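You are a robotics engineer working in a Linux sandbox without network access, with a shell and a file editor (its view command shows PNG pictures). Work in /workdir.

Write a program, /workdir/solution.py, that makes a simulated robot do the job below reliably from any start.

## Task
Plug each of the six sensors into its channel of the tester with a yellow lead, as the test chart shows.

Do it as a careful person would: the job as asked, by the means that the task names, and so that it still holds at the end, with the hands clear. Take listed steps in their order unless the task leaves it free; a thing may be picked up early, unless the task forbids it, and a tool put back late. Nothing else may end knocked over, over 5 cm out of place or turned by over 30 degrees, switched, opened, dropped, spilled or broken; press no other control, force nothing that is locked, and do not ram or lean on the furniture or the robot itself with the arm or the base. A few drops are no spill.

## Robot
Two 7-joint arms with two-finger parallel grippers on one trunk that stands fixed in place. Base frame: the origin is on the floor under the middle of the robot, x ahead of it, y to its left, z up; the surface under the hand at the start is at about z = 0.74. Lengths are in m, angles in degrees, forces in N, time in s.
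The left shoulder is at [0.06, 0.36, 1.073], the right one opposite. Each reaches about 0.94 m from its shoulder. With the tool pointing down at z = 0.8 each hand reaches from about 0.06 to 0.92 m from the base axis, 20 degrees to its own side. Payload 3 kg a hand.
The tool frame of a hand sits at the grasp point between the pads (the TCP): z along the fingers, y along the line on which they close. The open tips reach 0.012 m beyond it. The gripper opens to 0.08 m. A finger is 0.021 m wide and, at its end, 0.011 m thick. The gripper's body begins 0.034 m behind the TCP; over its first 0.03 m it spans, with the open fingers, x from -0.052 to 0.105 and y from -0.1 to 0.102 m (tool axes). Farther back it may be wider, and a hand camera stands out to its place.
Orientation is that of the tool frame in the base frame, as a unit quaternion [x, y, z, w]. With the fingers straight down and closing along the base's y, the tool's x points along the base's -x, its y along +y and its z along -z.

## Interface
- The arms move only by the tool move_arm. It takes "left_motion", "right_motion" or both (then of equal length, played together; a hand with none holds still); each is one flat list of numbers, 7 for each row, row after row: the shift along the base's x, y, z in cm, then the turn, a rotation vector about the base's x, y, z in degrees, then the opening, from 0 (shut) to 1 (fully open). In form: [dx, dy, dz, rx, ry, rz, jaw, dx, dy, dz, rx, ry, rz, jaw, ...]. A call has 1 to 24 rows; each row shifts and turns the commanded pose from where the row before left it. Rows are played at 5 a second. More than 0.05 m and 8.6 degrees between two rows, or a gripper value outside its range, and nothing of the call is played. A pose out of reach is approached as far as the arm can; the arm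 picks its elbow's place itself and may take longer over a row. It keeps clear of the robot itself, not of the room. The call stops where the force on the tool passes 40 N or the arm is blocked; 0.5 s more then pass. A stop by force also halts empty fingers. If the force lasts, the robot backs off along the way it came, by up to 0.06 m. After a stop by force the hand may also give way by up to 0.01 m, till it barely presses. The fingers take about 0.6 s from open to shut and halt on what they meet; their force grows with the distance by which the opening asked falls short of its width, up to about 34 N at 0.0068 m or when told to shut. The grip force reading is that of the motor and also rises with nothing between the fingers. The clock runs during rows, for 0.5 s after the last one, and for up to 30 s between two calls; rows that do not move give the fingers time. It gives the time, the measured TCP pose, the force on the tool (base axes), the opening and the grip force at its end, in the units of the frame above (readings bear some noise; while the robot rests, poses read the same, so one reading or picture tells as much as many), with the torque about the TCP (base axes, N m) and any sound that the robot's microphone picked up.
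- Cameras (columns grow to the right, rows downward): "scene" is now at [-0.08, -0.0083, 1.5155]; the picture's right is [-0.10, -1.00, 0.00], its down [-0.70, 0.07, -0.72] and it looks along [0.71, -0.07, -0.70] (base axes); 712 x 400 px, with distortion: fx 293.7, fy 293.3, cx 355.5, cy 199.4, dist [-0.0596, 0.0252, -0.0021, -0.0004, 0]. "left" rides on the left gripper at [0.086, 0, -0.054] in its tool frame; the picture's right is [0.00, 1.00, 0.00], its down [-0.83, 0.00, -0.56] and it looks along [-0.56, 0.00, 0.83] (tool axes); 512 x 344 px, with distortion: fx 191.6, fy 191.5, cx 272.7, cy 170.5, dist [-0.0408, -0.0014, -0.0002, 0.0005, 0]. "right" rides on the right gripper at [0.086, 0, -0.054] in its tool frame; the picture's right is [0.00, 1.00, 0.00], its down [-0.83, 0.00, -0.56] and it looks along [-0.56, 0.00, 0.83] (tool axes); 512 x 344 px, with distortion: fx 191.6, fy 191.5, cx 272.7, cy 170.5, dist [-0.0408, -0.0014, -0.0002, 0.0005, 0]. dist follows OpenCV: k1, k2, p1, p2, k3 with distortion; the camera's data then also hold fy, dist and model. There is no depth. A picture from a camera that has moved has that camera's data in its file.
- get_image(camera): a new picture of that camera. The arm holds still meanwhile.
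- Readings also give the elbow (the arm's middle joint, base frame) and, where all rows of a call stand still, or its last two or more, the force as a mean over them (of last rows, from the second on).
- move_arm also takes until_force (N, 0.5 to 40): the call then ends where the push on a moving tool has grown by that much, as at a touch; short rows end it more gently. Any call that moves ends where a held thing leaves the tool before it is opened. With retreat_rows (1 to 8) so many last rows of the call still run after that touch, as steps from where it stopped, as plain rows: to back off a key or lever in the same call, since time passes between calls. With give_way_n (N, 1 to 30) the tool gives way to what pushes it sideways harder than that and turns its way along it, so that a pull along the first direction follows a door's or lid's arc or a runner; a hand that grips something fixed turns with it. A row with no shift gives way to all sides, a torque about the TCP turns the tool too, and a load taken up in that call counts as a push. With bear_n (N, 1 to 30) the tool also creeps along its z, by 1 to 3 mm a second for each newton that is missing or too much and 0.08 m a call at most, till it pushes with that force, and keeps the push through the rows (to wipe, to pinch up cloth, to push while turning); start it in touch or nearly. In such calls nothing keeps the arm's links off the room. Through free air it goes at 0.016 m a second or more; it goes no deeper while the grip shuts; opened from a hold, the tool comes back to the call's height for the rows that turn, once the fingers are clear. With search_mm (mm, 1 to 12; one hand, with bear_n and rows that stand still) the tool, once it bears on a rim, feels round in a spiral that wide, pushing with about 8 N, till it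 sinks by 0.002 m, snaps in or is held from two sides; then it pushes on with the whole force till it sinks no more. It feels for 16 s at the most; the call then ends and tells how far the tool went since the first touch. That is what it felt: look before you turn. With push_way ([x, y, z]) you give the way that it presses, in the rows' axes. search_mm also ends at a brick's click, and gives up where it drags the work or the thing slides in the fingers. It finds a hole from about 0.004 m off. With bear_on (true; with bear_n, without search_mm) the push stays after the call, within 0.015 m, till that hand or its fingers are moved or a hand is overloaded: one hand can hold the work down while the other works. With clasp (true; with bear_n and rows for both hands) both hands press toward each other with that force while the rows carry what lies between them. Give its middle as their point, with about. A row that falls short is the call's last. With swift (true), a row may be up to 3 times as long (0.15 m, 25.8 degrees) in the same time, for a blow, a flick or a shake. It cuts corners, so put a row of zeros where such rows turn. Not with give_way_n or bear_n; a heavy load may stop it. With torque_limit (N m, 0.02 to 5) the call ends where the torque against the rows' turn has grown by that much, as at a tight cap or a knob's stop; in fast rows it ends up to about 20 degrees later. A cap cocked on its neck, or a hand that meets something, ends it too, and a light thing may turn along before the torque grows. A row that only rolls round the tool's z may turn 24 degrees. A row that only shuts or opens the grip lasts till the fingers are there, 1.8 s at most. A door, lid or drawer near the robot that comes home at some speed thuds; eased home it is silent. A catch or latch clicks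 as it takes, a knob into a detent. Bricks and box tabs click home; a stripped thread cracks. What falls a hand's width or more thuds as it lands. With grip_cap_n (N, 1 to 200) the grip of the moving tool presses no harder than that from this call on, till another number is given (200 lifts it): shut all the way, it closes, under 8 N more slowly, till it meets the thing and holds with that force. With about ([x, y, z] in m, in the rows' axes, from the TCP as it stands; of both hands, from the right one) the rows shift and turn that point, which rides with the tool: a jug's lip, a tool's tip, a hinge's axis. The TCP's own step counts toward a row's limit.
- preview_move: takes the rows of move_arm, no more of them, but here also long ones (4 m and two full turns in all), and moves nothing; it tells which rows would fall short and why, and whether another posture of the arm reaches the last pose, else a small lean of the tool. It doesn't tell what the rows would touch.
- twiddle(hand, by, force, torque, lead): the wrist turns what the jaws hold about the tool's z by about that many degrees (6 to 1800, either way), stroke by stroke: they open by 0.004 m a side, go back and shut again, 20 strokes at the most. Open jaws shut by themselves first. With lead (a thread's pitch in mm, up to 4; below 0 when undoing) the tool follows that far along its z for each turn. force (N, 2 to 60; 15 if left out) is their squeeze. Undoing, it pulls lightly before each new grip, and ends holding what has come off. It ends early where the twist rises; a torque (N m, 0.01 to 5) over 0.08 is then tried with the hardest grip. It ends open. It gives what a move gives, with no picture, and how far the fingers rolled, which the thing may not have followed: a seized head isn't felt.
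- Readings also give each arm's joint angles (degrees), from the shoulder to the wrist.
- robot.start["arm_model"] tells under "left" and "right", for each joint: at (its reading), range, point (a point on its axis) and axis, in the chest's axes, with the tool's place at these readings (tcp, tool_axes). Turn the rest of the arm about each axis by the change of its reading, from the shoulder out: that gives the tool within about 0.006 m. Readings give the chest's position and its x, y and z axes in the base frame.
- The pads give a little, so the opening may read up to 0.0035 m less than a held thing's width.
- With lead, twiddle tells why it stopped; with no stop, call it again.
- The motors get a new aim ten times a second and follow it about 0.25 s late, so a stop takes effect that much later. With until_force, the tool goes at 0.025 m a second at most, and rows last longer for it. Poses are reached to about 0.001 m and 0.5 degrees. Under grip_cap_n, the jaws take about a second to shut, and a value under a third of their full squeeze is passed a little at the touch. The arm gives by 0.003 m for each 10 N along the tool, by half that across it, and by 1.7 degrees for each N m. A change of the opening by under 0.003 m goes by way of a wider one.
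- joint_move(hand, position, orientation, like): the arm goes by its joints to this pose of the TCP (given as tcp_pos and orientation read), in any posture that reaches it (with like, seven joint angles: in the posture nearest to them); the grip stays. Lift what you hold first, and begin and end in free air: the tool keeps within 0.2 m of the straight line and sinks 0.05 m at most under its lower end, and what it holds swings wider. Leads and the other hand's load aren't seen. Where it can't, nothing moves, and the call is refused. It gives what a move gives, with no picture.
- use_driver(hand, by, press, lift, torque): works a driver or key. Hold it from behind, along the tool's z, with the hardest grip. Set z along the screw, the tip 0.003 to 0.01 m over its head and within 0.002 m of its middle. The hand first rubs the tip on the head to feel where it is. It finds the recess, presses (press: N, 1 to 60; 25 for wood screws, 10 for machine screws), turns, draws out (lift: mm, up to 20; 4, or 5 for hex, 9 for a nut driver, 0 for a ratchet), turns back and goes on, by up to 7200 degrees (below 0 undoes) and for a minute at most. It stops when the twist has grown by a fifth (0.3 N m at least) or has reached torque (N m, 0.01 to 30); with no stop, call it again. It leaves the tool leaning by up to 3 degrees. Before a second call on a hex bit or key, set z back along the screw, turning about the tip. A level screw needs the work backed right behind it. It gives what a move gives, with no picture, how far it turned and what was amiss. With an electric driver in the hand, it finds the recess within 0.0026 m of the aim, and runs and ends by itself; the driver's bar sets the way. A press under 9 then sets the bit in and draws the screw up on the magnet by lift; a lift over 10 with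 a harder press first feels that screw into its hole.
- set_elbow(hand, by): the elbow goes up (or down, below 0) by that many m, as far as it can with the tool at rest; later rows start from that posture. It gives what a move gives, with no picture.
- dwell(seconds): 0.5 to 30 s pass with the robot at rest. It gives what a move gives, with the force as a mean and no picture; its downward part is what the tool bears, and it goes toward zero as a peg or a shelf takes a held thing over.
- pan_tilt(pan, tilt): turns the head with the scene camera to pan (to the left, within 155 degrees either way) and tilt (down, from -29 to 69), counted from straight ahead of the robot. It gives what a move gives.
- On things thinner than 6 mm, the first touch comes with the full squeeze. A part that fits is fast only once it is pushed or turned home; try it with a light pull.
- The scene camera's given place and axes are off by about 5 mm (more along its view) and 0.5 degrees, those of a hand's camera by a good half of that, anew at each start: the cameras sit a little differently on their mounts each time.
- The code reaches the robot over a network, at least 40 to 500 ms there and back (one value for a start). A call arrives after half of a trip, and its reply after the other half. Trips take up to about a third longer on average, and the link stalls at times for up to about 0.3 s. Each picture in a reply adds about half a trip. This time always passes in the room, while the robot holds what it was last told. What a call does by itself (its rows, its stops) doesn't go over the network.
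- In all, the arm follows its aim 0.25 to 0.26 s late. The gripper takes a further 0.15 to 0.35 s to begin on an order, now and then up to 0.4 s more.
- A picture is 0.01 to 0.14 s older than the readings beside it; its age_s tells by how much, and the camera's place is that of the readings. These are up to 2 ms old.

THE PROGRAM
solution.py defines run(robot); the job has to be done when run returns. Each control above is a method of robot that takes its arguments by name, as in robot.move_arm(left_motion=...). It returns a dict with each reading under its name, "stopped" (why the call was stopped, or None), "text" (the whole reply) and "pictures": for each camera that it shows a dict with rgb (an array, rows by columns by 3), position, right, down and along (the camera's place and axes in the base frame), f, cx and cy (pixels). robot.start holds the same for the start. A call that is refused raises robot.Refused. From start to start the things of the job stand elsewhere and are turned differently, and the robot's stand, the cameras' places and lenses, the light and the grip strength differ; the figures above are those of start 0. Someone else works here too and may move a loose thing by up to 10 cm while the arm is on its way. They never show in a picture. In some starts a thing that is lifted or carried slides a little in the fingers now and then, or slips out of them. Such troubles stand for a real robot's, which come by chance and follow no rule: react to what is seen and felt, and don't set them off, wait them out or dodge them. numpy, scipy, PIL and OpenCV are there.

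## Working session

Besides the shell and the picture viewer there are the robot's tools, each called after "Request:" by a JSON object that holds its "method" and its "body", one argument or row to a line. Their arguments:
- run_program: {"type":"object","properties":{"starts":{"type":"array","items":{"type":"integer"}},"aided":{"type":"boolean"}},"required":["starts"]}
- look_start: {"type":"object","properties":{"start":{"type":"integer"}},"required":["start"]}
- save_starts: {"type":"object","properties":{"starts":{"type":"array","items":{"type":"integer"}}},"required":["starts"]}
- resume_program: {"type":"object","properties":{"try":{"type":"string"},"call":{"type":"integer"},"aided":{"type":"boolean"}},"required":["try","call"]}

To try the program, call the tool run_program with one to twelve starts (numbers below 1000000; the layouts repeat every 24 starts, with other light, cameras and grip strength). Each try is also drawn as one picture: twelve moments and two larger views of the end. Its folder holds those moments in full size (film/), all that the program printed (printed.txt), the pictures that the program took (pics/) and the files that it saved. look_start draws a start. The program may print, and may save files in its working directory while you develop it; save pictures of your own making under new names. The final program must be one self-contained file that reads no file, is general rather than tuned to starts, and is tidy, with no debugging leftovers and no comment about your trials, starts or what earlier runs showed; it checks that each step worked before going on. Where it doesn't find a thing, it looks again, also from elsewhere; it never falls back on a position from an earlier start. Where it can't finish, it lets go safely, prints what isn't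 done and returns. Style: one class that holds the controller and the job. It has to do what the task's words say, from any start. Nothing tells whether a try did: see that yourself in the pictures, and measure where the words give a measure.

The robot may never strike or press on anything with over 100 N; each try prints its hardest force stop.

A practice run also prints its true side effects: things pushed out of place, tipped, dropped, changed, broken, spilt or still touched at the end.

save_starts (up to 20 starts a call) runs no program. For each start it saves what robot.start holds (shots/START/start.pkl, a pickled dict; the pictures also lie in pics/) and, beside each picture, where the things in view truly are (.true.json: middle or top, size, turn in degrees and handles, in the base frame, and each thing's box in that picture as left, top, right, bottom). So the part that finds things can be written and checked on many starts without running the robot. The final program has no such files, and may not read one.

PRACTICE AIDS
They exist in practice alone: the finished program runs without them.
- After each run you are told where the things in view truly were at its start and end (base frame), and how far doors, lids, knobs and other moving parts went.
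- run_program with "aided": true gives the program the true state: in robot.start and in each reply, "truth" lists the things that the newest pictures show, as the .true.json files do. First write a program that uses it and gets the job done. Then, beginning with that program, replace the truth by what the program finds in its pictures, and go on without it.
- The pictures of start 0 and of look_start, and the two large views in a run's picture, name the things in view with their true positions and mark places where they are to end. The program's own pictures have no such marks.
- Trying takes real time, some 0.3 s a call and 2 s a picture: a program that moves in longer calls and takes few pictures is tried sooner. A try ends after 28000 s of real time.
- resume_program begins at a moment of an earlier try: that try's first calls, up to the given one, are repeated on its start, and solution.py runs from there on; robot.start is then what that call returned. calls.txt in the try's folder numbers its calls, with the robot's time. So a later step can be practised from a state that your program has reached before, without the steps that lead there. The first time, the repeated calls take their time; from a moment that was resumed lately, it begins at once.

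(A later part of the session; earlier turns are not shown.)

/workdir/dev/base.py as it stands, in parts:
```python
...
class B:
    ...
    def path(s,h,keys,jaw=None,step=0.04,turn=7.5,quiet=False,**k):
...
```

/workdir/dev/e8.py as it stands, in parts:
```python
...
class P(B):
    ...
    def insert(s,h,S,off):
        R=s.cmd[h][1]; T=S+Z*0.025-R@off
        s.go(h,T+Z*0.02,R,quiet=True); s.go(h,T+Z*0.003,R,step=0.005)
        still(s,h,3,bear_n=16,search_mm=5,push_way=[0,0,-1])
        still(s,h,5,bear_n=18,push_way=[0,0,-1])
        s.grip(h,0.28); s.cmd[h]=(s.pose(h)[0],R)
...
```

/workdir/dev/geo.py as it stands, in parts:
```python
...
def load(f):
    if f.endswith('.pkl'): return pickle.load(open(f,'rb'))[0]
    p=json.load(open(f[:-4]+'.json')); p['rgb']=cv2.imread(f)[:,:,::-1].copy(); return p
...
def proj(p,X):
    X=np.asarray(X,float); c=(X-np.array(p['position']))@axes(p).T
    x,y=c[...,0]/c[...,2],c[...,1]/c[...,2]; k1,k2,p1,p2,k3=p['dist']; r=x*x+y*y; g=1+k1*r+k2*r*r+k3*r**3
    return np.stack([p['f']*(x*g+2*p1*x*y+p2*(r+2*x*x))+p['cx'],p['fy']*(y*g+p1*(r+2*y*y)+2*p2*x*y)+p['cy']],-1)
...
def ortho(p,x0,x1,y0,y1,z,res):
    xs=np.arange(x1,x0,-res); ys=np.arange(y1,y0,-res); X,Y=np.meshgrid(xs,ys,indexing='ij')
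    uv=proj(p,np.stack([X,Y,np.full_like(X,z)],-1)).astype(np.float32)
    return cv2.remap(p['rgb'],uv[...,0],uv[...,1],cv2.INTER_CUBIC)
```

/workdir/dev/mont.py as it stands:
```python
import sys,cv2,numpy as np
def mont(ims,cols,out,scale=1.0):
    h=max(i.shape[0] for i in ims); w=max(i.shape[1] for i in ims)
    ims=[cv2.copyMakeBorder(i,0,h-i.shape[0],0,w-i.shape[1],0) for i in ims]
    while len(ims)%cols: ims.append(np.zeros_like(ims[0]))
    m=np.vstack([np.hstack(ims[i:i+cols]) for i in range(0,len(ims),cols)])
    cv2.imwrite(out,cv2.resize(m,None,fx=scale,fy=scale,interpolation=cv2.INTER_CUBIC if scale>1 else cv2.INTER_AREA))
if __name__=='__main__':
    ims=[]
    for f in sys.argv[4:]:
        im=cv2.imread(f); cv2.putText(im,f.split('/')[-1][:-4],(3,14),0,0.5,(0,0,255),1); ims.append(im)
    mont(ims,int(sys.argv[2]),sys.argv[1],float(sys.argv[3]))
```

View /workdir/v/a.png

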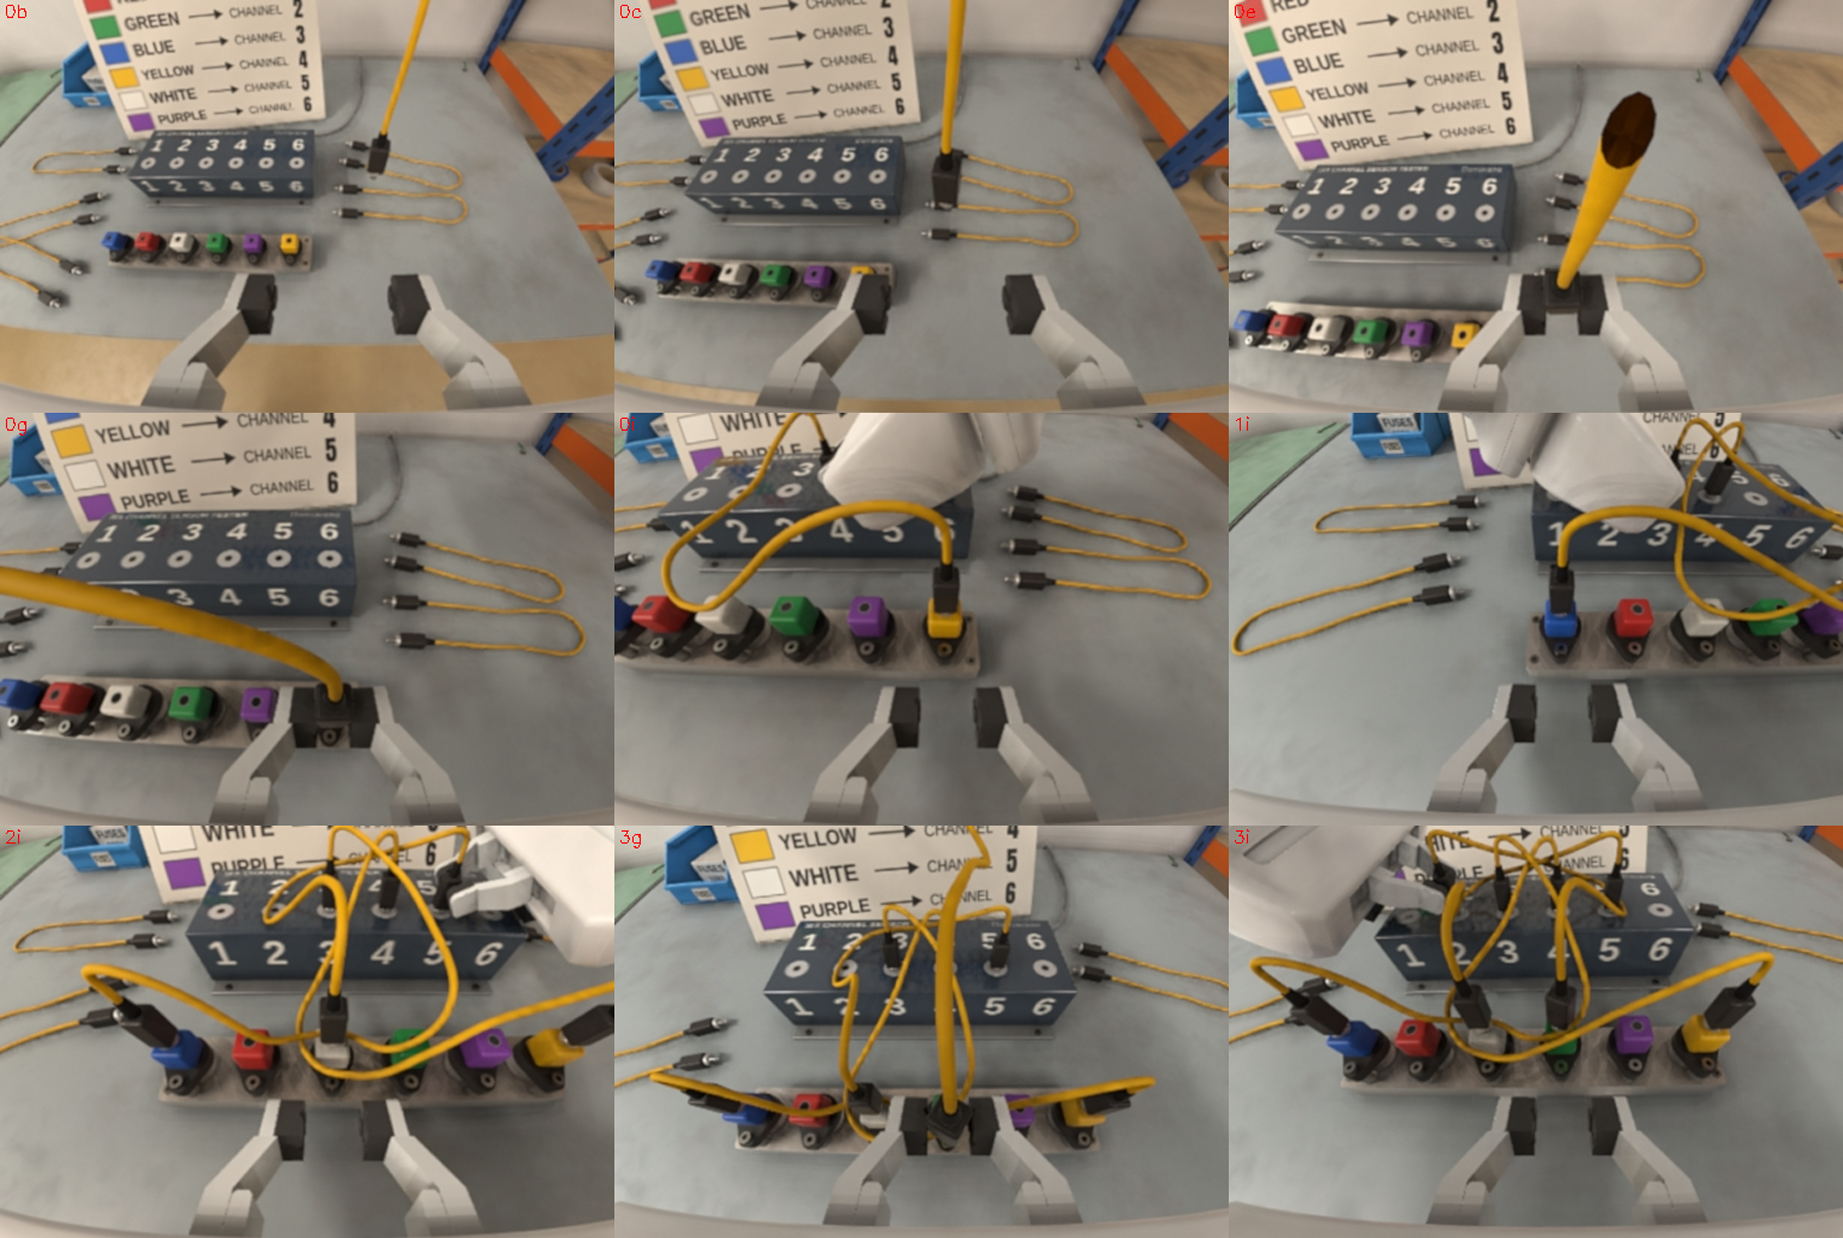

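```bash
cd /workdir; python3 -c "import mujoco" 2>&1 | tail -1; python3 -c "import numba" 2>&1 | tail -1; which gcc g++ cc; python3 -c "import PIL; print(PIL.__version__)"; python3 -c "import matplotlib" 2>&1 | tail -1
python3 -c "
import sys; sys.path.insert(0,'dev')
from geo import *
from mont import mont
p=load('runs/004_start0/pics/004_right.png')
a=ortho(p,0.70,0.90,-0.48,-0.18,0.743,0.0005)[:,:,::-1].copy()
for x in range(0,600,40):
    for y in range(0,400,40): cv2.circle(a,(x,y),1,(0,0,255),-1)
ims=[a]
def vert(p,o,u,w=0.3,z0=0.74,z1=1.25,res=0.0008):
    zs=np.arange(z1,z0,-res); us=np.arange(-w/2,w/2,res); Zz,U=np.meshgrid(zs,us,indexing='ij')
    X=np.array(o)+U[...,None]*np.array(u); X[...,2]=Zz
    uv=proj(p,X).astype(np.float32); a=cv2.remap(p['rgb'][:,:,::-1].copy(),uv[...,0],uv[...,1],cv2.INTER_CUBIC)
    for x in np.arange(0,w,0.05):
        for y in np.arange(0,z1-z0,0.05): cv2.circle(a,(int(x/res),int(y/res)),1,(0,0,255),-1)
    return a
ims+=[vert(load('runs/007_start0/d2.pkl'),[0.68,-0.2,0],[1,0,0]),vert(load('runs/007_start0/ds.pkl'),[0.675,-0.2,0],[0,-1,0]),vert(load('runs/007_start0/c.pkl'),[0.68,-0.25,0],[1,0,0])]
H=max(i.shape[0] for i in ims)
cv2.imwrite('v/a.png',np.hstack([cv2.copyMakeBorder(i,0,H-i.shape[0],0,0,0) for i in ims]))
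"
```

```text
ModuleNotFoundError: No module named 'numba'
12.3.0
ModuleNotFoundError: No module named 'matplotlib'which: no gcc in (/usr/local/sbin:/usr/local/bin:/usr/sbin:/usr/bin:/sbin:/bin)
which: no g++ in (/usr/local/sbin:/usr/local/bin:/usr/sbin:/usr/bin:/sbin:/bin)
which: no cc in (/usr/local/sbin:/usr/local/bin:/usr/sbin:/usr/bin:/sbin:/bin)
```

View /workdir/v/a.png

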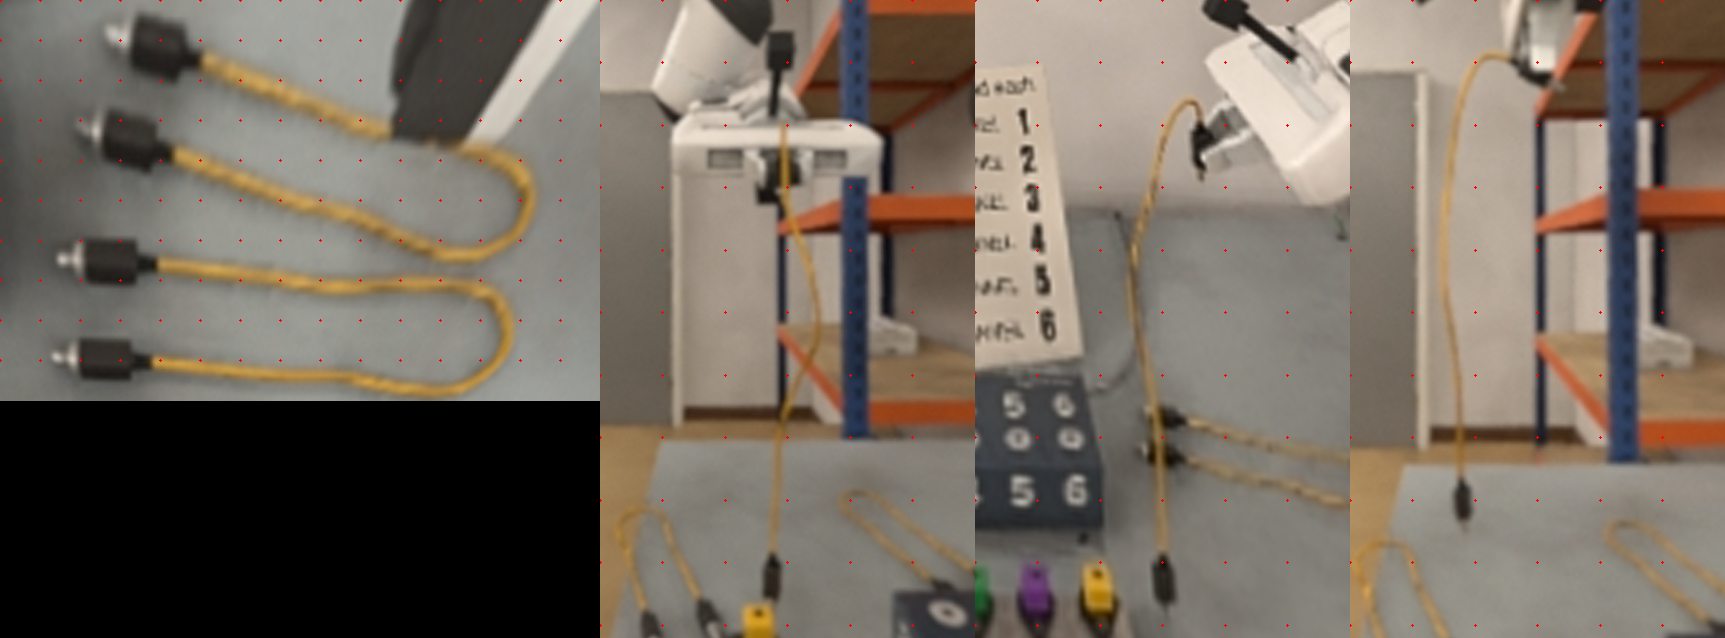

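```bash
cd /workdir; ls; ls dev runs; cat dev/base.py; cat dev/e8.py
```

```text
dev
pics
runs
shots
solution.py
start0
v
dev:
base.py
e1.py
e2.py
e3.py
e4.py
e5.py
e6.py
e7.py
e8.py
geo.py
k1.py
kin.py
mont.py
mp.py

runs:
002_start1
004_start0
005_start0
006_start0
007_start0
008_start0
009_start0
010_start0
011_start0
import numpy as np, cv2, time, pickle
from scipy.spatial.transform import Rotation as Rot
np.set_printoptions(precision=4, suppress=True, linewidth=160)
Z=np.array([0,0,1.])
def unit(v):
    v=np.asarray(v,float); return v/np.linalg.norm(v)
def frame(z,x):
    z=unit(z); x=np.asarray(x,float); x=unit(x-z*(x@z)); return np.column_stack([x,np.cross(z,x),z])
DOWN=frame([0,0,-1],[-1,0,0])
def rz(a): return Rot.from_euler('z',a,degrees=True).as_matrix()
def ry(a): return Rot.from_euler('y',a,degrees=True).as_matrix()
def rx(a): return Rot.from_euler('x',a,degrees=True).as_matrix()
def ori(psi,tilt): return rz(psi-180)@DOWN@ry(tilt)
CAMP=np.array([0.086,0,-0.054]); CAMR=np.column_stack([[0,1,0],[-0.8268,0,-0.5625],[-0.5625,0,0.8268]])
def look(pos,target,down):
    a=unit(np.asarray(target,float)-pos); d=np.asarray(down,float); d=unit(d-a*(a@d))
    R=np.column_stack([np.cross(d,a),d,a])@CAMR.T
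    return np.asarray(pos)-R@CAMP,R
class B:
    def __init__(s,robot):
        s.r=robot; s.last=robot.start; s.jaw={h:(0 if robot.start[h+'_finger_force']>3 else min(1,robot.start[h+'_gripper_width']/0.08)) for h in('left','right')}
        s.cmd={h:s.pose(h) for h in s.jaw}
    def pose(s,h):
        return np.array(s.last[h+'_tcp_pos']),Rot.from_quat(s.last[h+'_orientation']).as_matrix()
    def path(s,h,keys,jaw=None,step=0.04,turn=7.5,quiet=False,**k):
        p0,R0=s.cmd[h]; rows=[]
        if jaw is not None: s.jaw[h]=jaw
        for p,R in keys:
            if R is None: R=R0
            p=np.asarray(p,float); d=p-p0; w=Rot.from_matrix(R@R0.T).as_rotvec(degrees=True)
            n=int(max(1,np.ceil(np.linalg.norm(d)/step),np.ceil(np.linalg.norm(w)/turn)))
            rows+=[[*(d*100/n),*(w/n),s.jaw[h]]]*n; p0,R0=p,R
        s.play(h,rows,**k)
        q,Q=s.pose(h); s.cmd[h]=(p,R)
        if s.last['stopped'] or np.linalg.norm(q-p)>0.006 or k: s.cmd[h]=(q,Q)
        if not quiet: print(h[0],'t',s.last['time'],'at',q,'err',np.round((q-p)*1000,1),'rot',np.round(Rot.from_matrix(Q@R.T).as_rotvec(degrees=True),1),'F',s.last[h+'_force'],'M',s.last[h+'_ft_torque'],'w',s.last[h+'_gripper_width'],*(('J',np.round(s.last[h+'_joint angles']).astype(int)) if len(rows)>8 else ()))
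        return s.last
    def go(s,h,p,R=None,*a,**k): return s.path(h,[(p,R)],*a,**k)
    def play(s,h,rows,**k):
        for i in range(0,len(rows),24):
            s.last=s.r.move_arm(**{h+'_motion':[float(x) for r in rows[i:i+24] for x in r]},**k)
            ex=[l for l in s.last['text'].split('\n') if not l.startswith(('left_','right_','time','chest','head','left joints','right joints','stops so far'))]
            if ex: print('  >>',ex)
            if s.last['stopped']: break
        return s.last
    def grip(s,h,jaw,**k):
        s.jaw[h]=jaw; s.play(h,[[0]*6+[jaw]]*2,**k)
        print('grip',s.last[h+'_gripper_width'],s.last[h+'_finger_force'],s.last[h+'_force'])
    def pic(s,c,name):
        r=s.r.get_image(camera=c); p=r['pictures'][c]
        pickle.dump((p,{k:v for k,v in s.last.items() if k!='pictures'}),open(name+'.pkl','wb'))
        return p
def sweep(p0,p1,a0,a1,n=12):
    return [(np.array(p0)+(np.array(p1)-p0)*s,ori(*(np.array(a0)+(np.array(a1)-a0)*s))) for s in np.linspace(0,1,n+1)[1:]]
def still(b,h,n,**k):
    b.play(h,[[0]*6+[b.jaw[h]]]*n,**k); b.cmd[h]=b.pose(h); l=b.last
    print('still',k,'t',l['time'],b.cmd[h][0],l[h+'_force'],l[h+'_ft_torque'])
def path2(b,keys,step=0.04,turn=7.5):
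    hs=list(keys); cur={h:b.cmd[h] for h in hs}; rows={h:[] for h in hs}
    for ks in zip(*keys.values()):
        D={h:(np.asarray(k[0])-cur[h][0],Rot.from_matrix(k[1]@cur[h][1].T).as_rotvec(degrees=True)) for h,k in zip(hs,ks)}
        n=int(max(1,*[np.ceil(np.linalg.norm(d)/step) for d,w in D.values()],*[np.ceil(np.linalg.norm(w)/turn) for d,w in D.values()]))
        for h,k in zip(hs,ks):
            rows[h]+=[[*(D[h][0]*100/n),*(D[h][1]/n),b.jaw[h]]]*n; cur[h]=(np.asarray(k[0]),k[1])
    for i in range(0,len(rows[hs[0]]),24):
        b.last=b.r.move_arm(**{h+'_motion':[float(x) for r in rows[h][i:i+24] for x in r] for h in hs})
        ex=[l for l in b.last['text'].split('\n') if not l.startswith(('left_','right_','time','chest','head','left joints','right joints','stops so'))]
        if ex: print('  >>',ex)
        if b.last['stopped']: break
    for h in hs:
        q,Q=b.pose(h); b.cmd[h]=cur[h] if np.linalg.norm(q-cur[h][0])<0.006 and not b.last['stopped'] else (q,Q)
        print(h[0],'t',b.last['time'],q,'err',np.round((q-cur[h][0])*1000,1),'rot',np.round(Rot.from_matrix(Q@cur[h][1].T).magnitude()*57.3,1),'J',np.round(b.last[h+'_joint angles']).astype(int),b.last[h+'_gripper_width'])
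SG={'right':1,'left':-1}
class P(B):
    def __init__(s,r):
        super().__init__(r); s.ang={h:(-180,0) for h in SG}
    def keys(s,h,p,ang,n=12):
        a0=s.ang[h]; s.ang[h]=ang; g=SG[h]
        if np.allclose(a0,ang): return sweep(s.cmd[h][0],p,(g*a0[0],a0[1]),(g*ang[0],ang[1]),n)
        return sweep(s.cmd[h][0],p,(g*a0[0],a0[1]),(g*ang[0],ang[1]),n)
    def mv(s,**kw):
        n=max(int(np.ceil(max(np.linalg.norm(np.subtract(a,s.ang[h]))/7.5,np.linalg.norm(p-s.cmd[h][0])/0.04,1))) for h,(p,a) in kw.items())
        path2(s,{h:s.keys(h,np.array(p),a,n) for h,(p,a) in kw.items()},step=0.045,turn=8.4)
    def truth(s,c,name):
        r=s.r.get_image(camera=c); pickle.dump((r['pictures'][c],{k:v for k,v in s.last.items() if k!='pictures'},r.get('truth')),open(name+'.pkl','wb'))
        return r['truth']
    def insert(s,h,S,off):
        R=s.cmd[h][1]; T=S+Z*0.025-R@off
        s.go(h,T+Z*0.02,R,quiet=True); s.go(h,T+Z*0.003,R,step=0.005)
        still(s,h,3,bear_n=16,search_mm=5,push_way=[0,0,-1])
        still(s,h,5,bear_n=18,push_way=[0,0,-1])
        s.grip(h,0.28); s.cmd[h]=(s.pose(h)[0],R)
def near(t,p):
    t=[x for x in t if x['name']=='test plug']
    return min(t,key=lambda x:np.linalg.norm(np.array(x['centre'])-p))
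def run(robot):
    b=P(robot)
    PICK={'left':[((0.623,0.188),69),((0.748,0.218),None),((0.813,0.21),90)],'right':[((0.615,-0.22),-108),((0.721,-0.233),-91.5),((0.822,-0.245),-106)]}
    home={h:np.array([0.55,-g*0.35,1.1]) for h,g in SG.items()}
    jobs=[('right',5,3,0),('left',0,2,0),('right',2,4,1),('left',3,1,2)]
    for k,(T,si,ci,pi) in enumerate(jobs):
        S='left' if T=='right' else 'right'; g=SG[T]
        c,psi=PICK[T][pi]; c=np.r_[c,0.7465]
        b.mv(**{T:(c+Z*0.22,(g*psi,0)),S:(home[S],(-90,20))})
        c=np.array(near(b.truth(T,f'{k}a'),c)['centre']); c[2]=0.7465
        p=-rz(psi)@[1,0,0]; G=c+Z*0.0105-p*0.008; b.jaw[T]=0.4
        b.mv(**{T:(G+Z*0.03,(g*psi,-31))}); R=b.cmd[T][1]
        b.go(T,G,R,step=0.008); b.grip(T,0)
        offT=R.T@(c-b.pose(T)[0]); offT[1]=0
        H=np.array([0.66,-g*0.29,1.28])
        b.mv(**{T:(G+Z*0.2+[0,-g*0.05,0],(g*psi,-20))})
        b.mv(**{T:(H,(-180,0))})
        b.jaw[S]=0.6
        b.mv(**{T:(H,(-270,59)),S:(np.array([0.55,-g*0.2,0.98]),(0,66))})
        robot.dwell(seconds=2)
        t=near(b.truth(S,f'{k}b'),H-Z*0.33); print(t); c=np.array(t['centre'])
        R=b.cmd[S][1]; G=c+Z*0.003-np.array([0.005,0,0])
        b.go(S,G-[0.05,0,0],R); t=near(b.truth(S,f'{k}c'),c); print(t); c=np.array(t['centre']); G=c+Z*0.003-np.array([0.005,0,0])
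        b.go(S,G,R,step=0.01); b.truth(S,f'{k}d'); b.grip(S,0)
        t=near(b.truth(S,f'{k}e'),c); print(t); offS=R.T@(np.array(t['centre'])-b.pose(S)[0]); offS[1]=0
        SS=np.array([0.650,0.090-0.048*si,0.801]); CC=np.array([0.780,0.090-0.048*ci,0.801])
        b.mv(**{T:(np.array([0.74,-g*0.27,1.2]),(-270,59)),S:(np.array([0.60,-g*0.22,1.02]),(0,66))})
        b.mv(**{T:(CC+[0,-g*0.04,0.27],(-270,59)),S:(SS+[-0.04,0,0.2],(0,66))}); b.truth('scene',f'{k}f')
        b.mv(**{T:(CC+[0,-g*0.04,0.15],(-270,59)),S:(SS+[-0.02,0,0.06],(0,66))}); b.truth(S,f'{k}g')
        b.insert(S,SS,offS)
        b.mv(**{S:(b.cmd[S][0]+[-0.06,0,0.01],(0,66))})
        b.mv(**{T:(CC+[0,-g*0.02,0.06],(-270,59))}); b.truth(T,f'{k}h')
        b.insert(T,CC,offT); b.truth(S,f'{k}i')
        b.mv(**{T:(b.cmd[T][0]+[0,-g*0.06,0.02],(-270,59)),S:(b.cmd[S][0]+[-0.04,0,0.05],(0,66))})
        b.mv(**{T:(np.array([0.74,-g*0.3,0.95]),(-270,59)),S:(np.array([0.52,g*0.1,1.05]),(-20,60))})
        b.mv(**{T:(home[T],(-180,0)),S:(home[S],(-90,20))}); b.truth('scene',f'{k}j')
```

```bash
cd /workdir; cat dev/kin.py dev/geo.py dev/mp.py dev/mont.py; python3 -c "import mujoco; print(mujoco.__version__)"; pip list 2>/dev/null | head -50; nproc; free -m
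```

```text
class Arm:
    def __init__(s,model,chest):
        s.at=np.array(model['at'],float); s.lo,s.hi=np.array(model['range'],float).T
        s.pt=np.array(model['point'],float)+chest; s.ax=np.array([unit(a) for a in model['axis']])
        s.tcp=np.array(model['tcp'],float)+chest; s.R0=np.array(model['tool_axes'],float).T
        s.K=np.array([[[0,-a[2],a[1]],[a[2],0,-a[0]],[-a[1],a[0],0]] for a in s.ax]); s.K2=s.K@s.K
    def fk(s,q):
        d=np.radians(q-s.at); E=np.eye(3)+np.sin(d)[:,None,None]*s.K+(1-np.cos(d))[:,None,None]*s.K2
        R=np.eye(3); t=np.zeros(3); P=np.empty((7,3)); A=np.empty((7,3))
        for i in range(7):
            P[i]=R@s.pt[i]+t; A[i]=R@s.ax[i]; R=R@E[i]; t=P[i]-R@s.pt[i]
        return R@s.tcp+t,R@s.R0,P,A
    def ik(s,p,R,q,iters=60,centre=0.0):
        q=np.array(q,float)
        for k in range(iters):
            T,Q,P,A=s.fk(q)
            e=np.r_[p-T,0.3*cv2.Rodrigues(R@Q.T)[0].ravel()]
            if np.linalg.norm(e)<3e-4 and (not centre or k>iters*0.7): return q,True
            J=np.vstack([np.cross(A,T-P).T,0.3*A.T])
            Ji=J.T@np.linalg.inv(J@J.T+1e-4*np.eye(6)); dq=np.degrees(Ji@e)
            if centre and k<iters*0.7:
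                g=np.exp(-(q-s.lo)/15)-np.exp(-(s.hi-q)/15)
                n=np.linalg.svd(J)[2][-1]; dq+=n*np.clip(centre*n@g,-4,4)
            dq*=min(1,20/np.abs(dq).max())
            q=np.clip(q+dq,s.lo+2,s.hi-2)
        return q,False
    def margin(s,q): return min((q-s.lo).min(),(s.hi-q).min())
import numpy as np, cv2, pickle, json
np.set_printoptions(precision=4, suppress=True, linewidth=160)
def load(f):
    if f.endswith('.pkl'): return pickle.load(open(f,'rb'))[0]
    p=json.load(open(f[:-4]+'.json')); p['rgb']=cv2.imread(f)[:,:,::-1].copy(); return p
def K(p): return np.array([[p['f'],0,p['cx']],[0,p['fy'],p['cy']],[0,0,1.]])
def axes(p): return np.array([p['right'],p['down'],p['along']],float)
def rays(p,uv):
    uv=np.asarray(uv,float).reshape(-1,1,2)
    n=cv2.undistortPointsIter(uv,K(p),np.array(p['dist'],float),None,None,(3,30,1e-9)).reshape(-1,2)
    d=np.c_[n,np.ones(len(n))]@axes(p); return d/np.linalg.norm(d,axis=1)[:,None]
def proj(p,X):
    X=np.asarray(X,float); c=(X-np.array(p['position']))@axes(p).T
    x,y=c[...,0]/c[...,2],c[...,1]/c[...,2]; k1,k2,p1,p2,k3=p['dist']; r=x*x+y*y; g=1+k1*r+k2*r*r+k3*r**3
    return np.stack([p['f']*(x*g+2*p1*x*y+p2*(r+2*x*x))+p['cx'],p['fy']*(y*g+p1*(r+2*y*y)+2*p2*x*y)+p['cy']],-1)
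def plane(p,uv,z):
    d=rays(p,uv); o=np.array(p['position']); return o+d*((z-o[2])/d[:,2])[:,None]
def tri(obs):
    A=np.zeros((3,3));b=np.zeros(3)
    for p,uv in obs:
        d=rays(p,uv)[0]; M=np.eye(3)-np.outer(d,d); A+=M; b+=M@np.array(p['position'])
    X=np.linalg.solve(A,b); return X,[np.round(proj(p,X)-uv,1) for p,uv in obs]
def ortho(p,x0,x1,y0,y1,z,res):
    xs=np.arange(x1,x0,-res); ys=np.arange(y1,y0,-res); X,Y=np.meshgrid(xs,ys,indexing='ij')
    uv=proj(p,np.stack([X,Y,np.full_like(X,z)],-1)).astype(np.float32)
    return cv2.remap(p['rgb'],uv[...,0],uv[...,1],cv2.INTER_CUBIC)
import sys,pickle,cv2
sys.path.insert(0,'dev')
from mont import mont
import glob
d=glob.glob('runs/%s*'%sys.argv[1])[0]
ims=[]
for n in sys.argv[4:]:
    im=pickle.load(open(f'{d}/{n}.pkl','rb'))[0]['rgb'][:,:,::-1].copy(); cv2.putText(im,n,(3,14),0,0.5,(0,0,255),1); ims.append(im)
mont(ims,int(sys.argv[2]),'v/a.png',float(sys.argv[3]))
import sys,cv2,numpy as np
def mont(ims,cols,out,scale=1.0):
    h=max(i.shape[0] for i in ims); w=max(i.shape[1] for i in ims)
    ims=[cv2.copyMakeBorder(i,0,h-i.shape[0],0,w-i.shape[1],0) for i in ims]
    while len(ims)%cols: ims.append(np.zeros_like(ims[0]))
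    m=np.vstack([np.hstack(ims[i:i+cols]) for i in range(0,len(ims),cols)])
    cv2.imwrite(out,cv2.resize(m,None,fx=scale,fy=scale,interpolation=cv2.INTER_CUBIC if scale>1 else cv2.INTER_AREA))
if __name__=='__main__':
    ims=[]
    for f in sys.argv[4:]:
        im=cv2.imread(f); cv2.putText(im,f.split('/')[-1][:-4],(3,14),0,0.5,(0,0,255),1); ims.append(im)
    mont(ims,int(sys.argv[2]),sys.argv[1],float(sys.argv[3]))
3.10.0
2
               total        used        free      shared  buff/cache   available
Mem:            3987         277        3716          13         208        3710
Swap:              0           0           0
```

```bash
cd /workdir; ls runs/011_start0 | head -80; python3 dev/mp.py 011 2 1.3 0j 1j 2j 3j; cp v/a.png v/b.png; python3 dev/mp.py 011 3 1.0 0g 0h 0i 1g 1h 1i 2g 2h 2i 3g 3h 3i
```

```text
0a.pkl
0b.pkl
0c.pkl
0d.pkl
0e.pkl
0f.pkl
0g.pkl
0h.pkl
0i.pkl
0j.pkl
1a.pkl
1b.pkl
1c.pkl
1d.pkl
1e.pkl
1f.pkl
1g.pkl
1h.pkl
1i.pkl
1j.pkl
2a.pkl
2b.pkl
2c.pkl
2d.pkl
2e.pkl
2f.pkl
2g.pkl
2h.pkl
2i.pkl
2j.pkl
3a.pkl
3b.pkl
3c.pkl
3d.pkl
3e.pkl
3f.pkl
3g.pkl
3h.pkl
3i.pkl
3j.pkl
calls.txt
film
film.png
pics
printed.txt
solution.py
```

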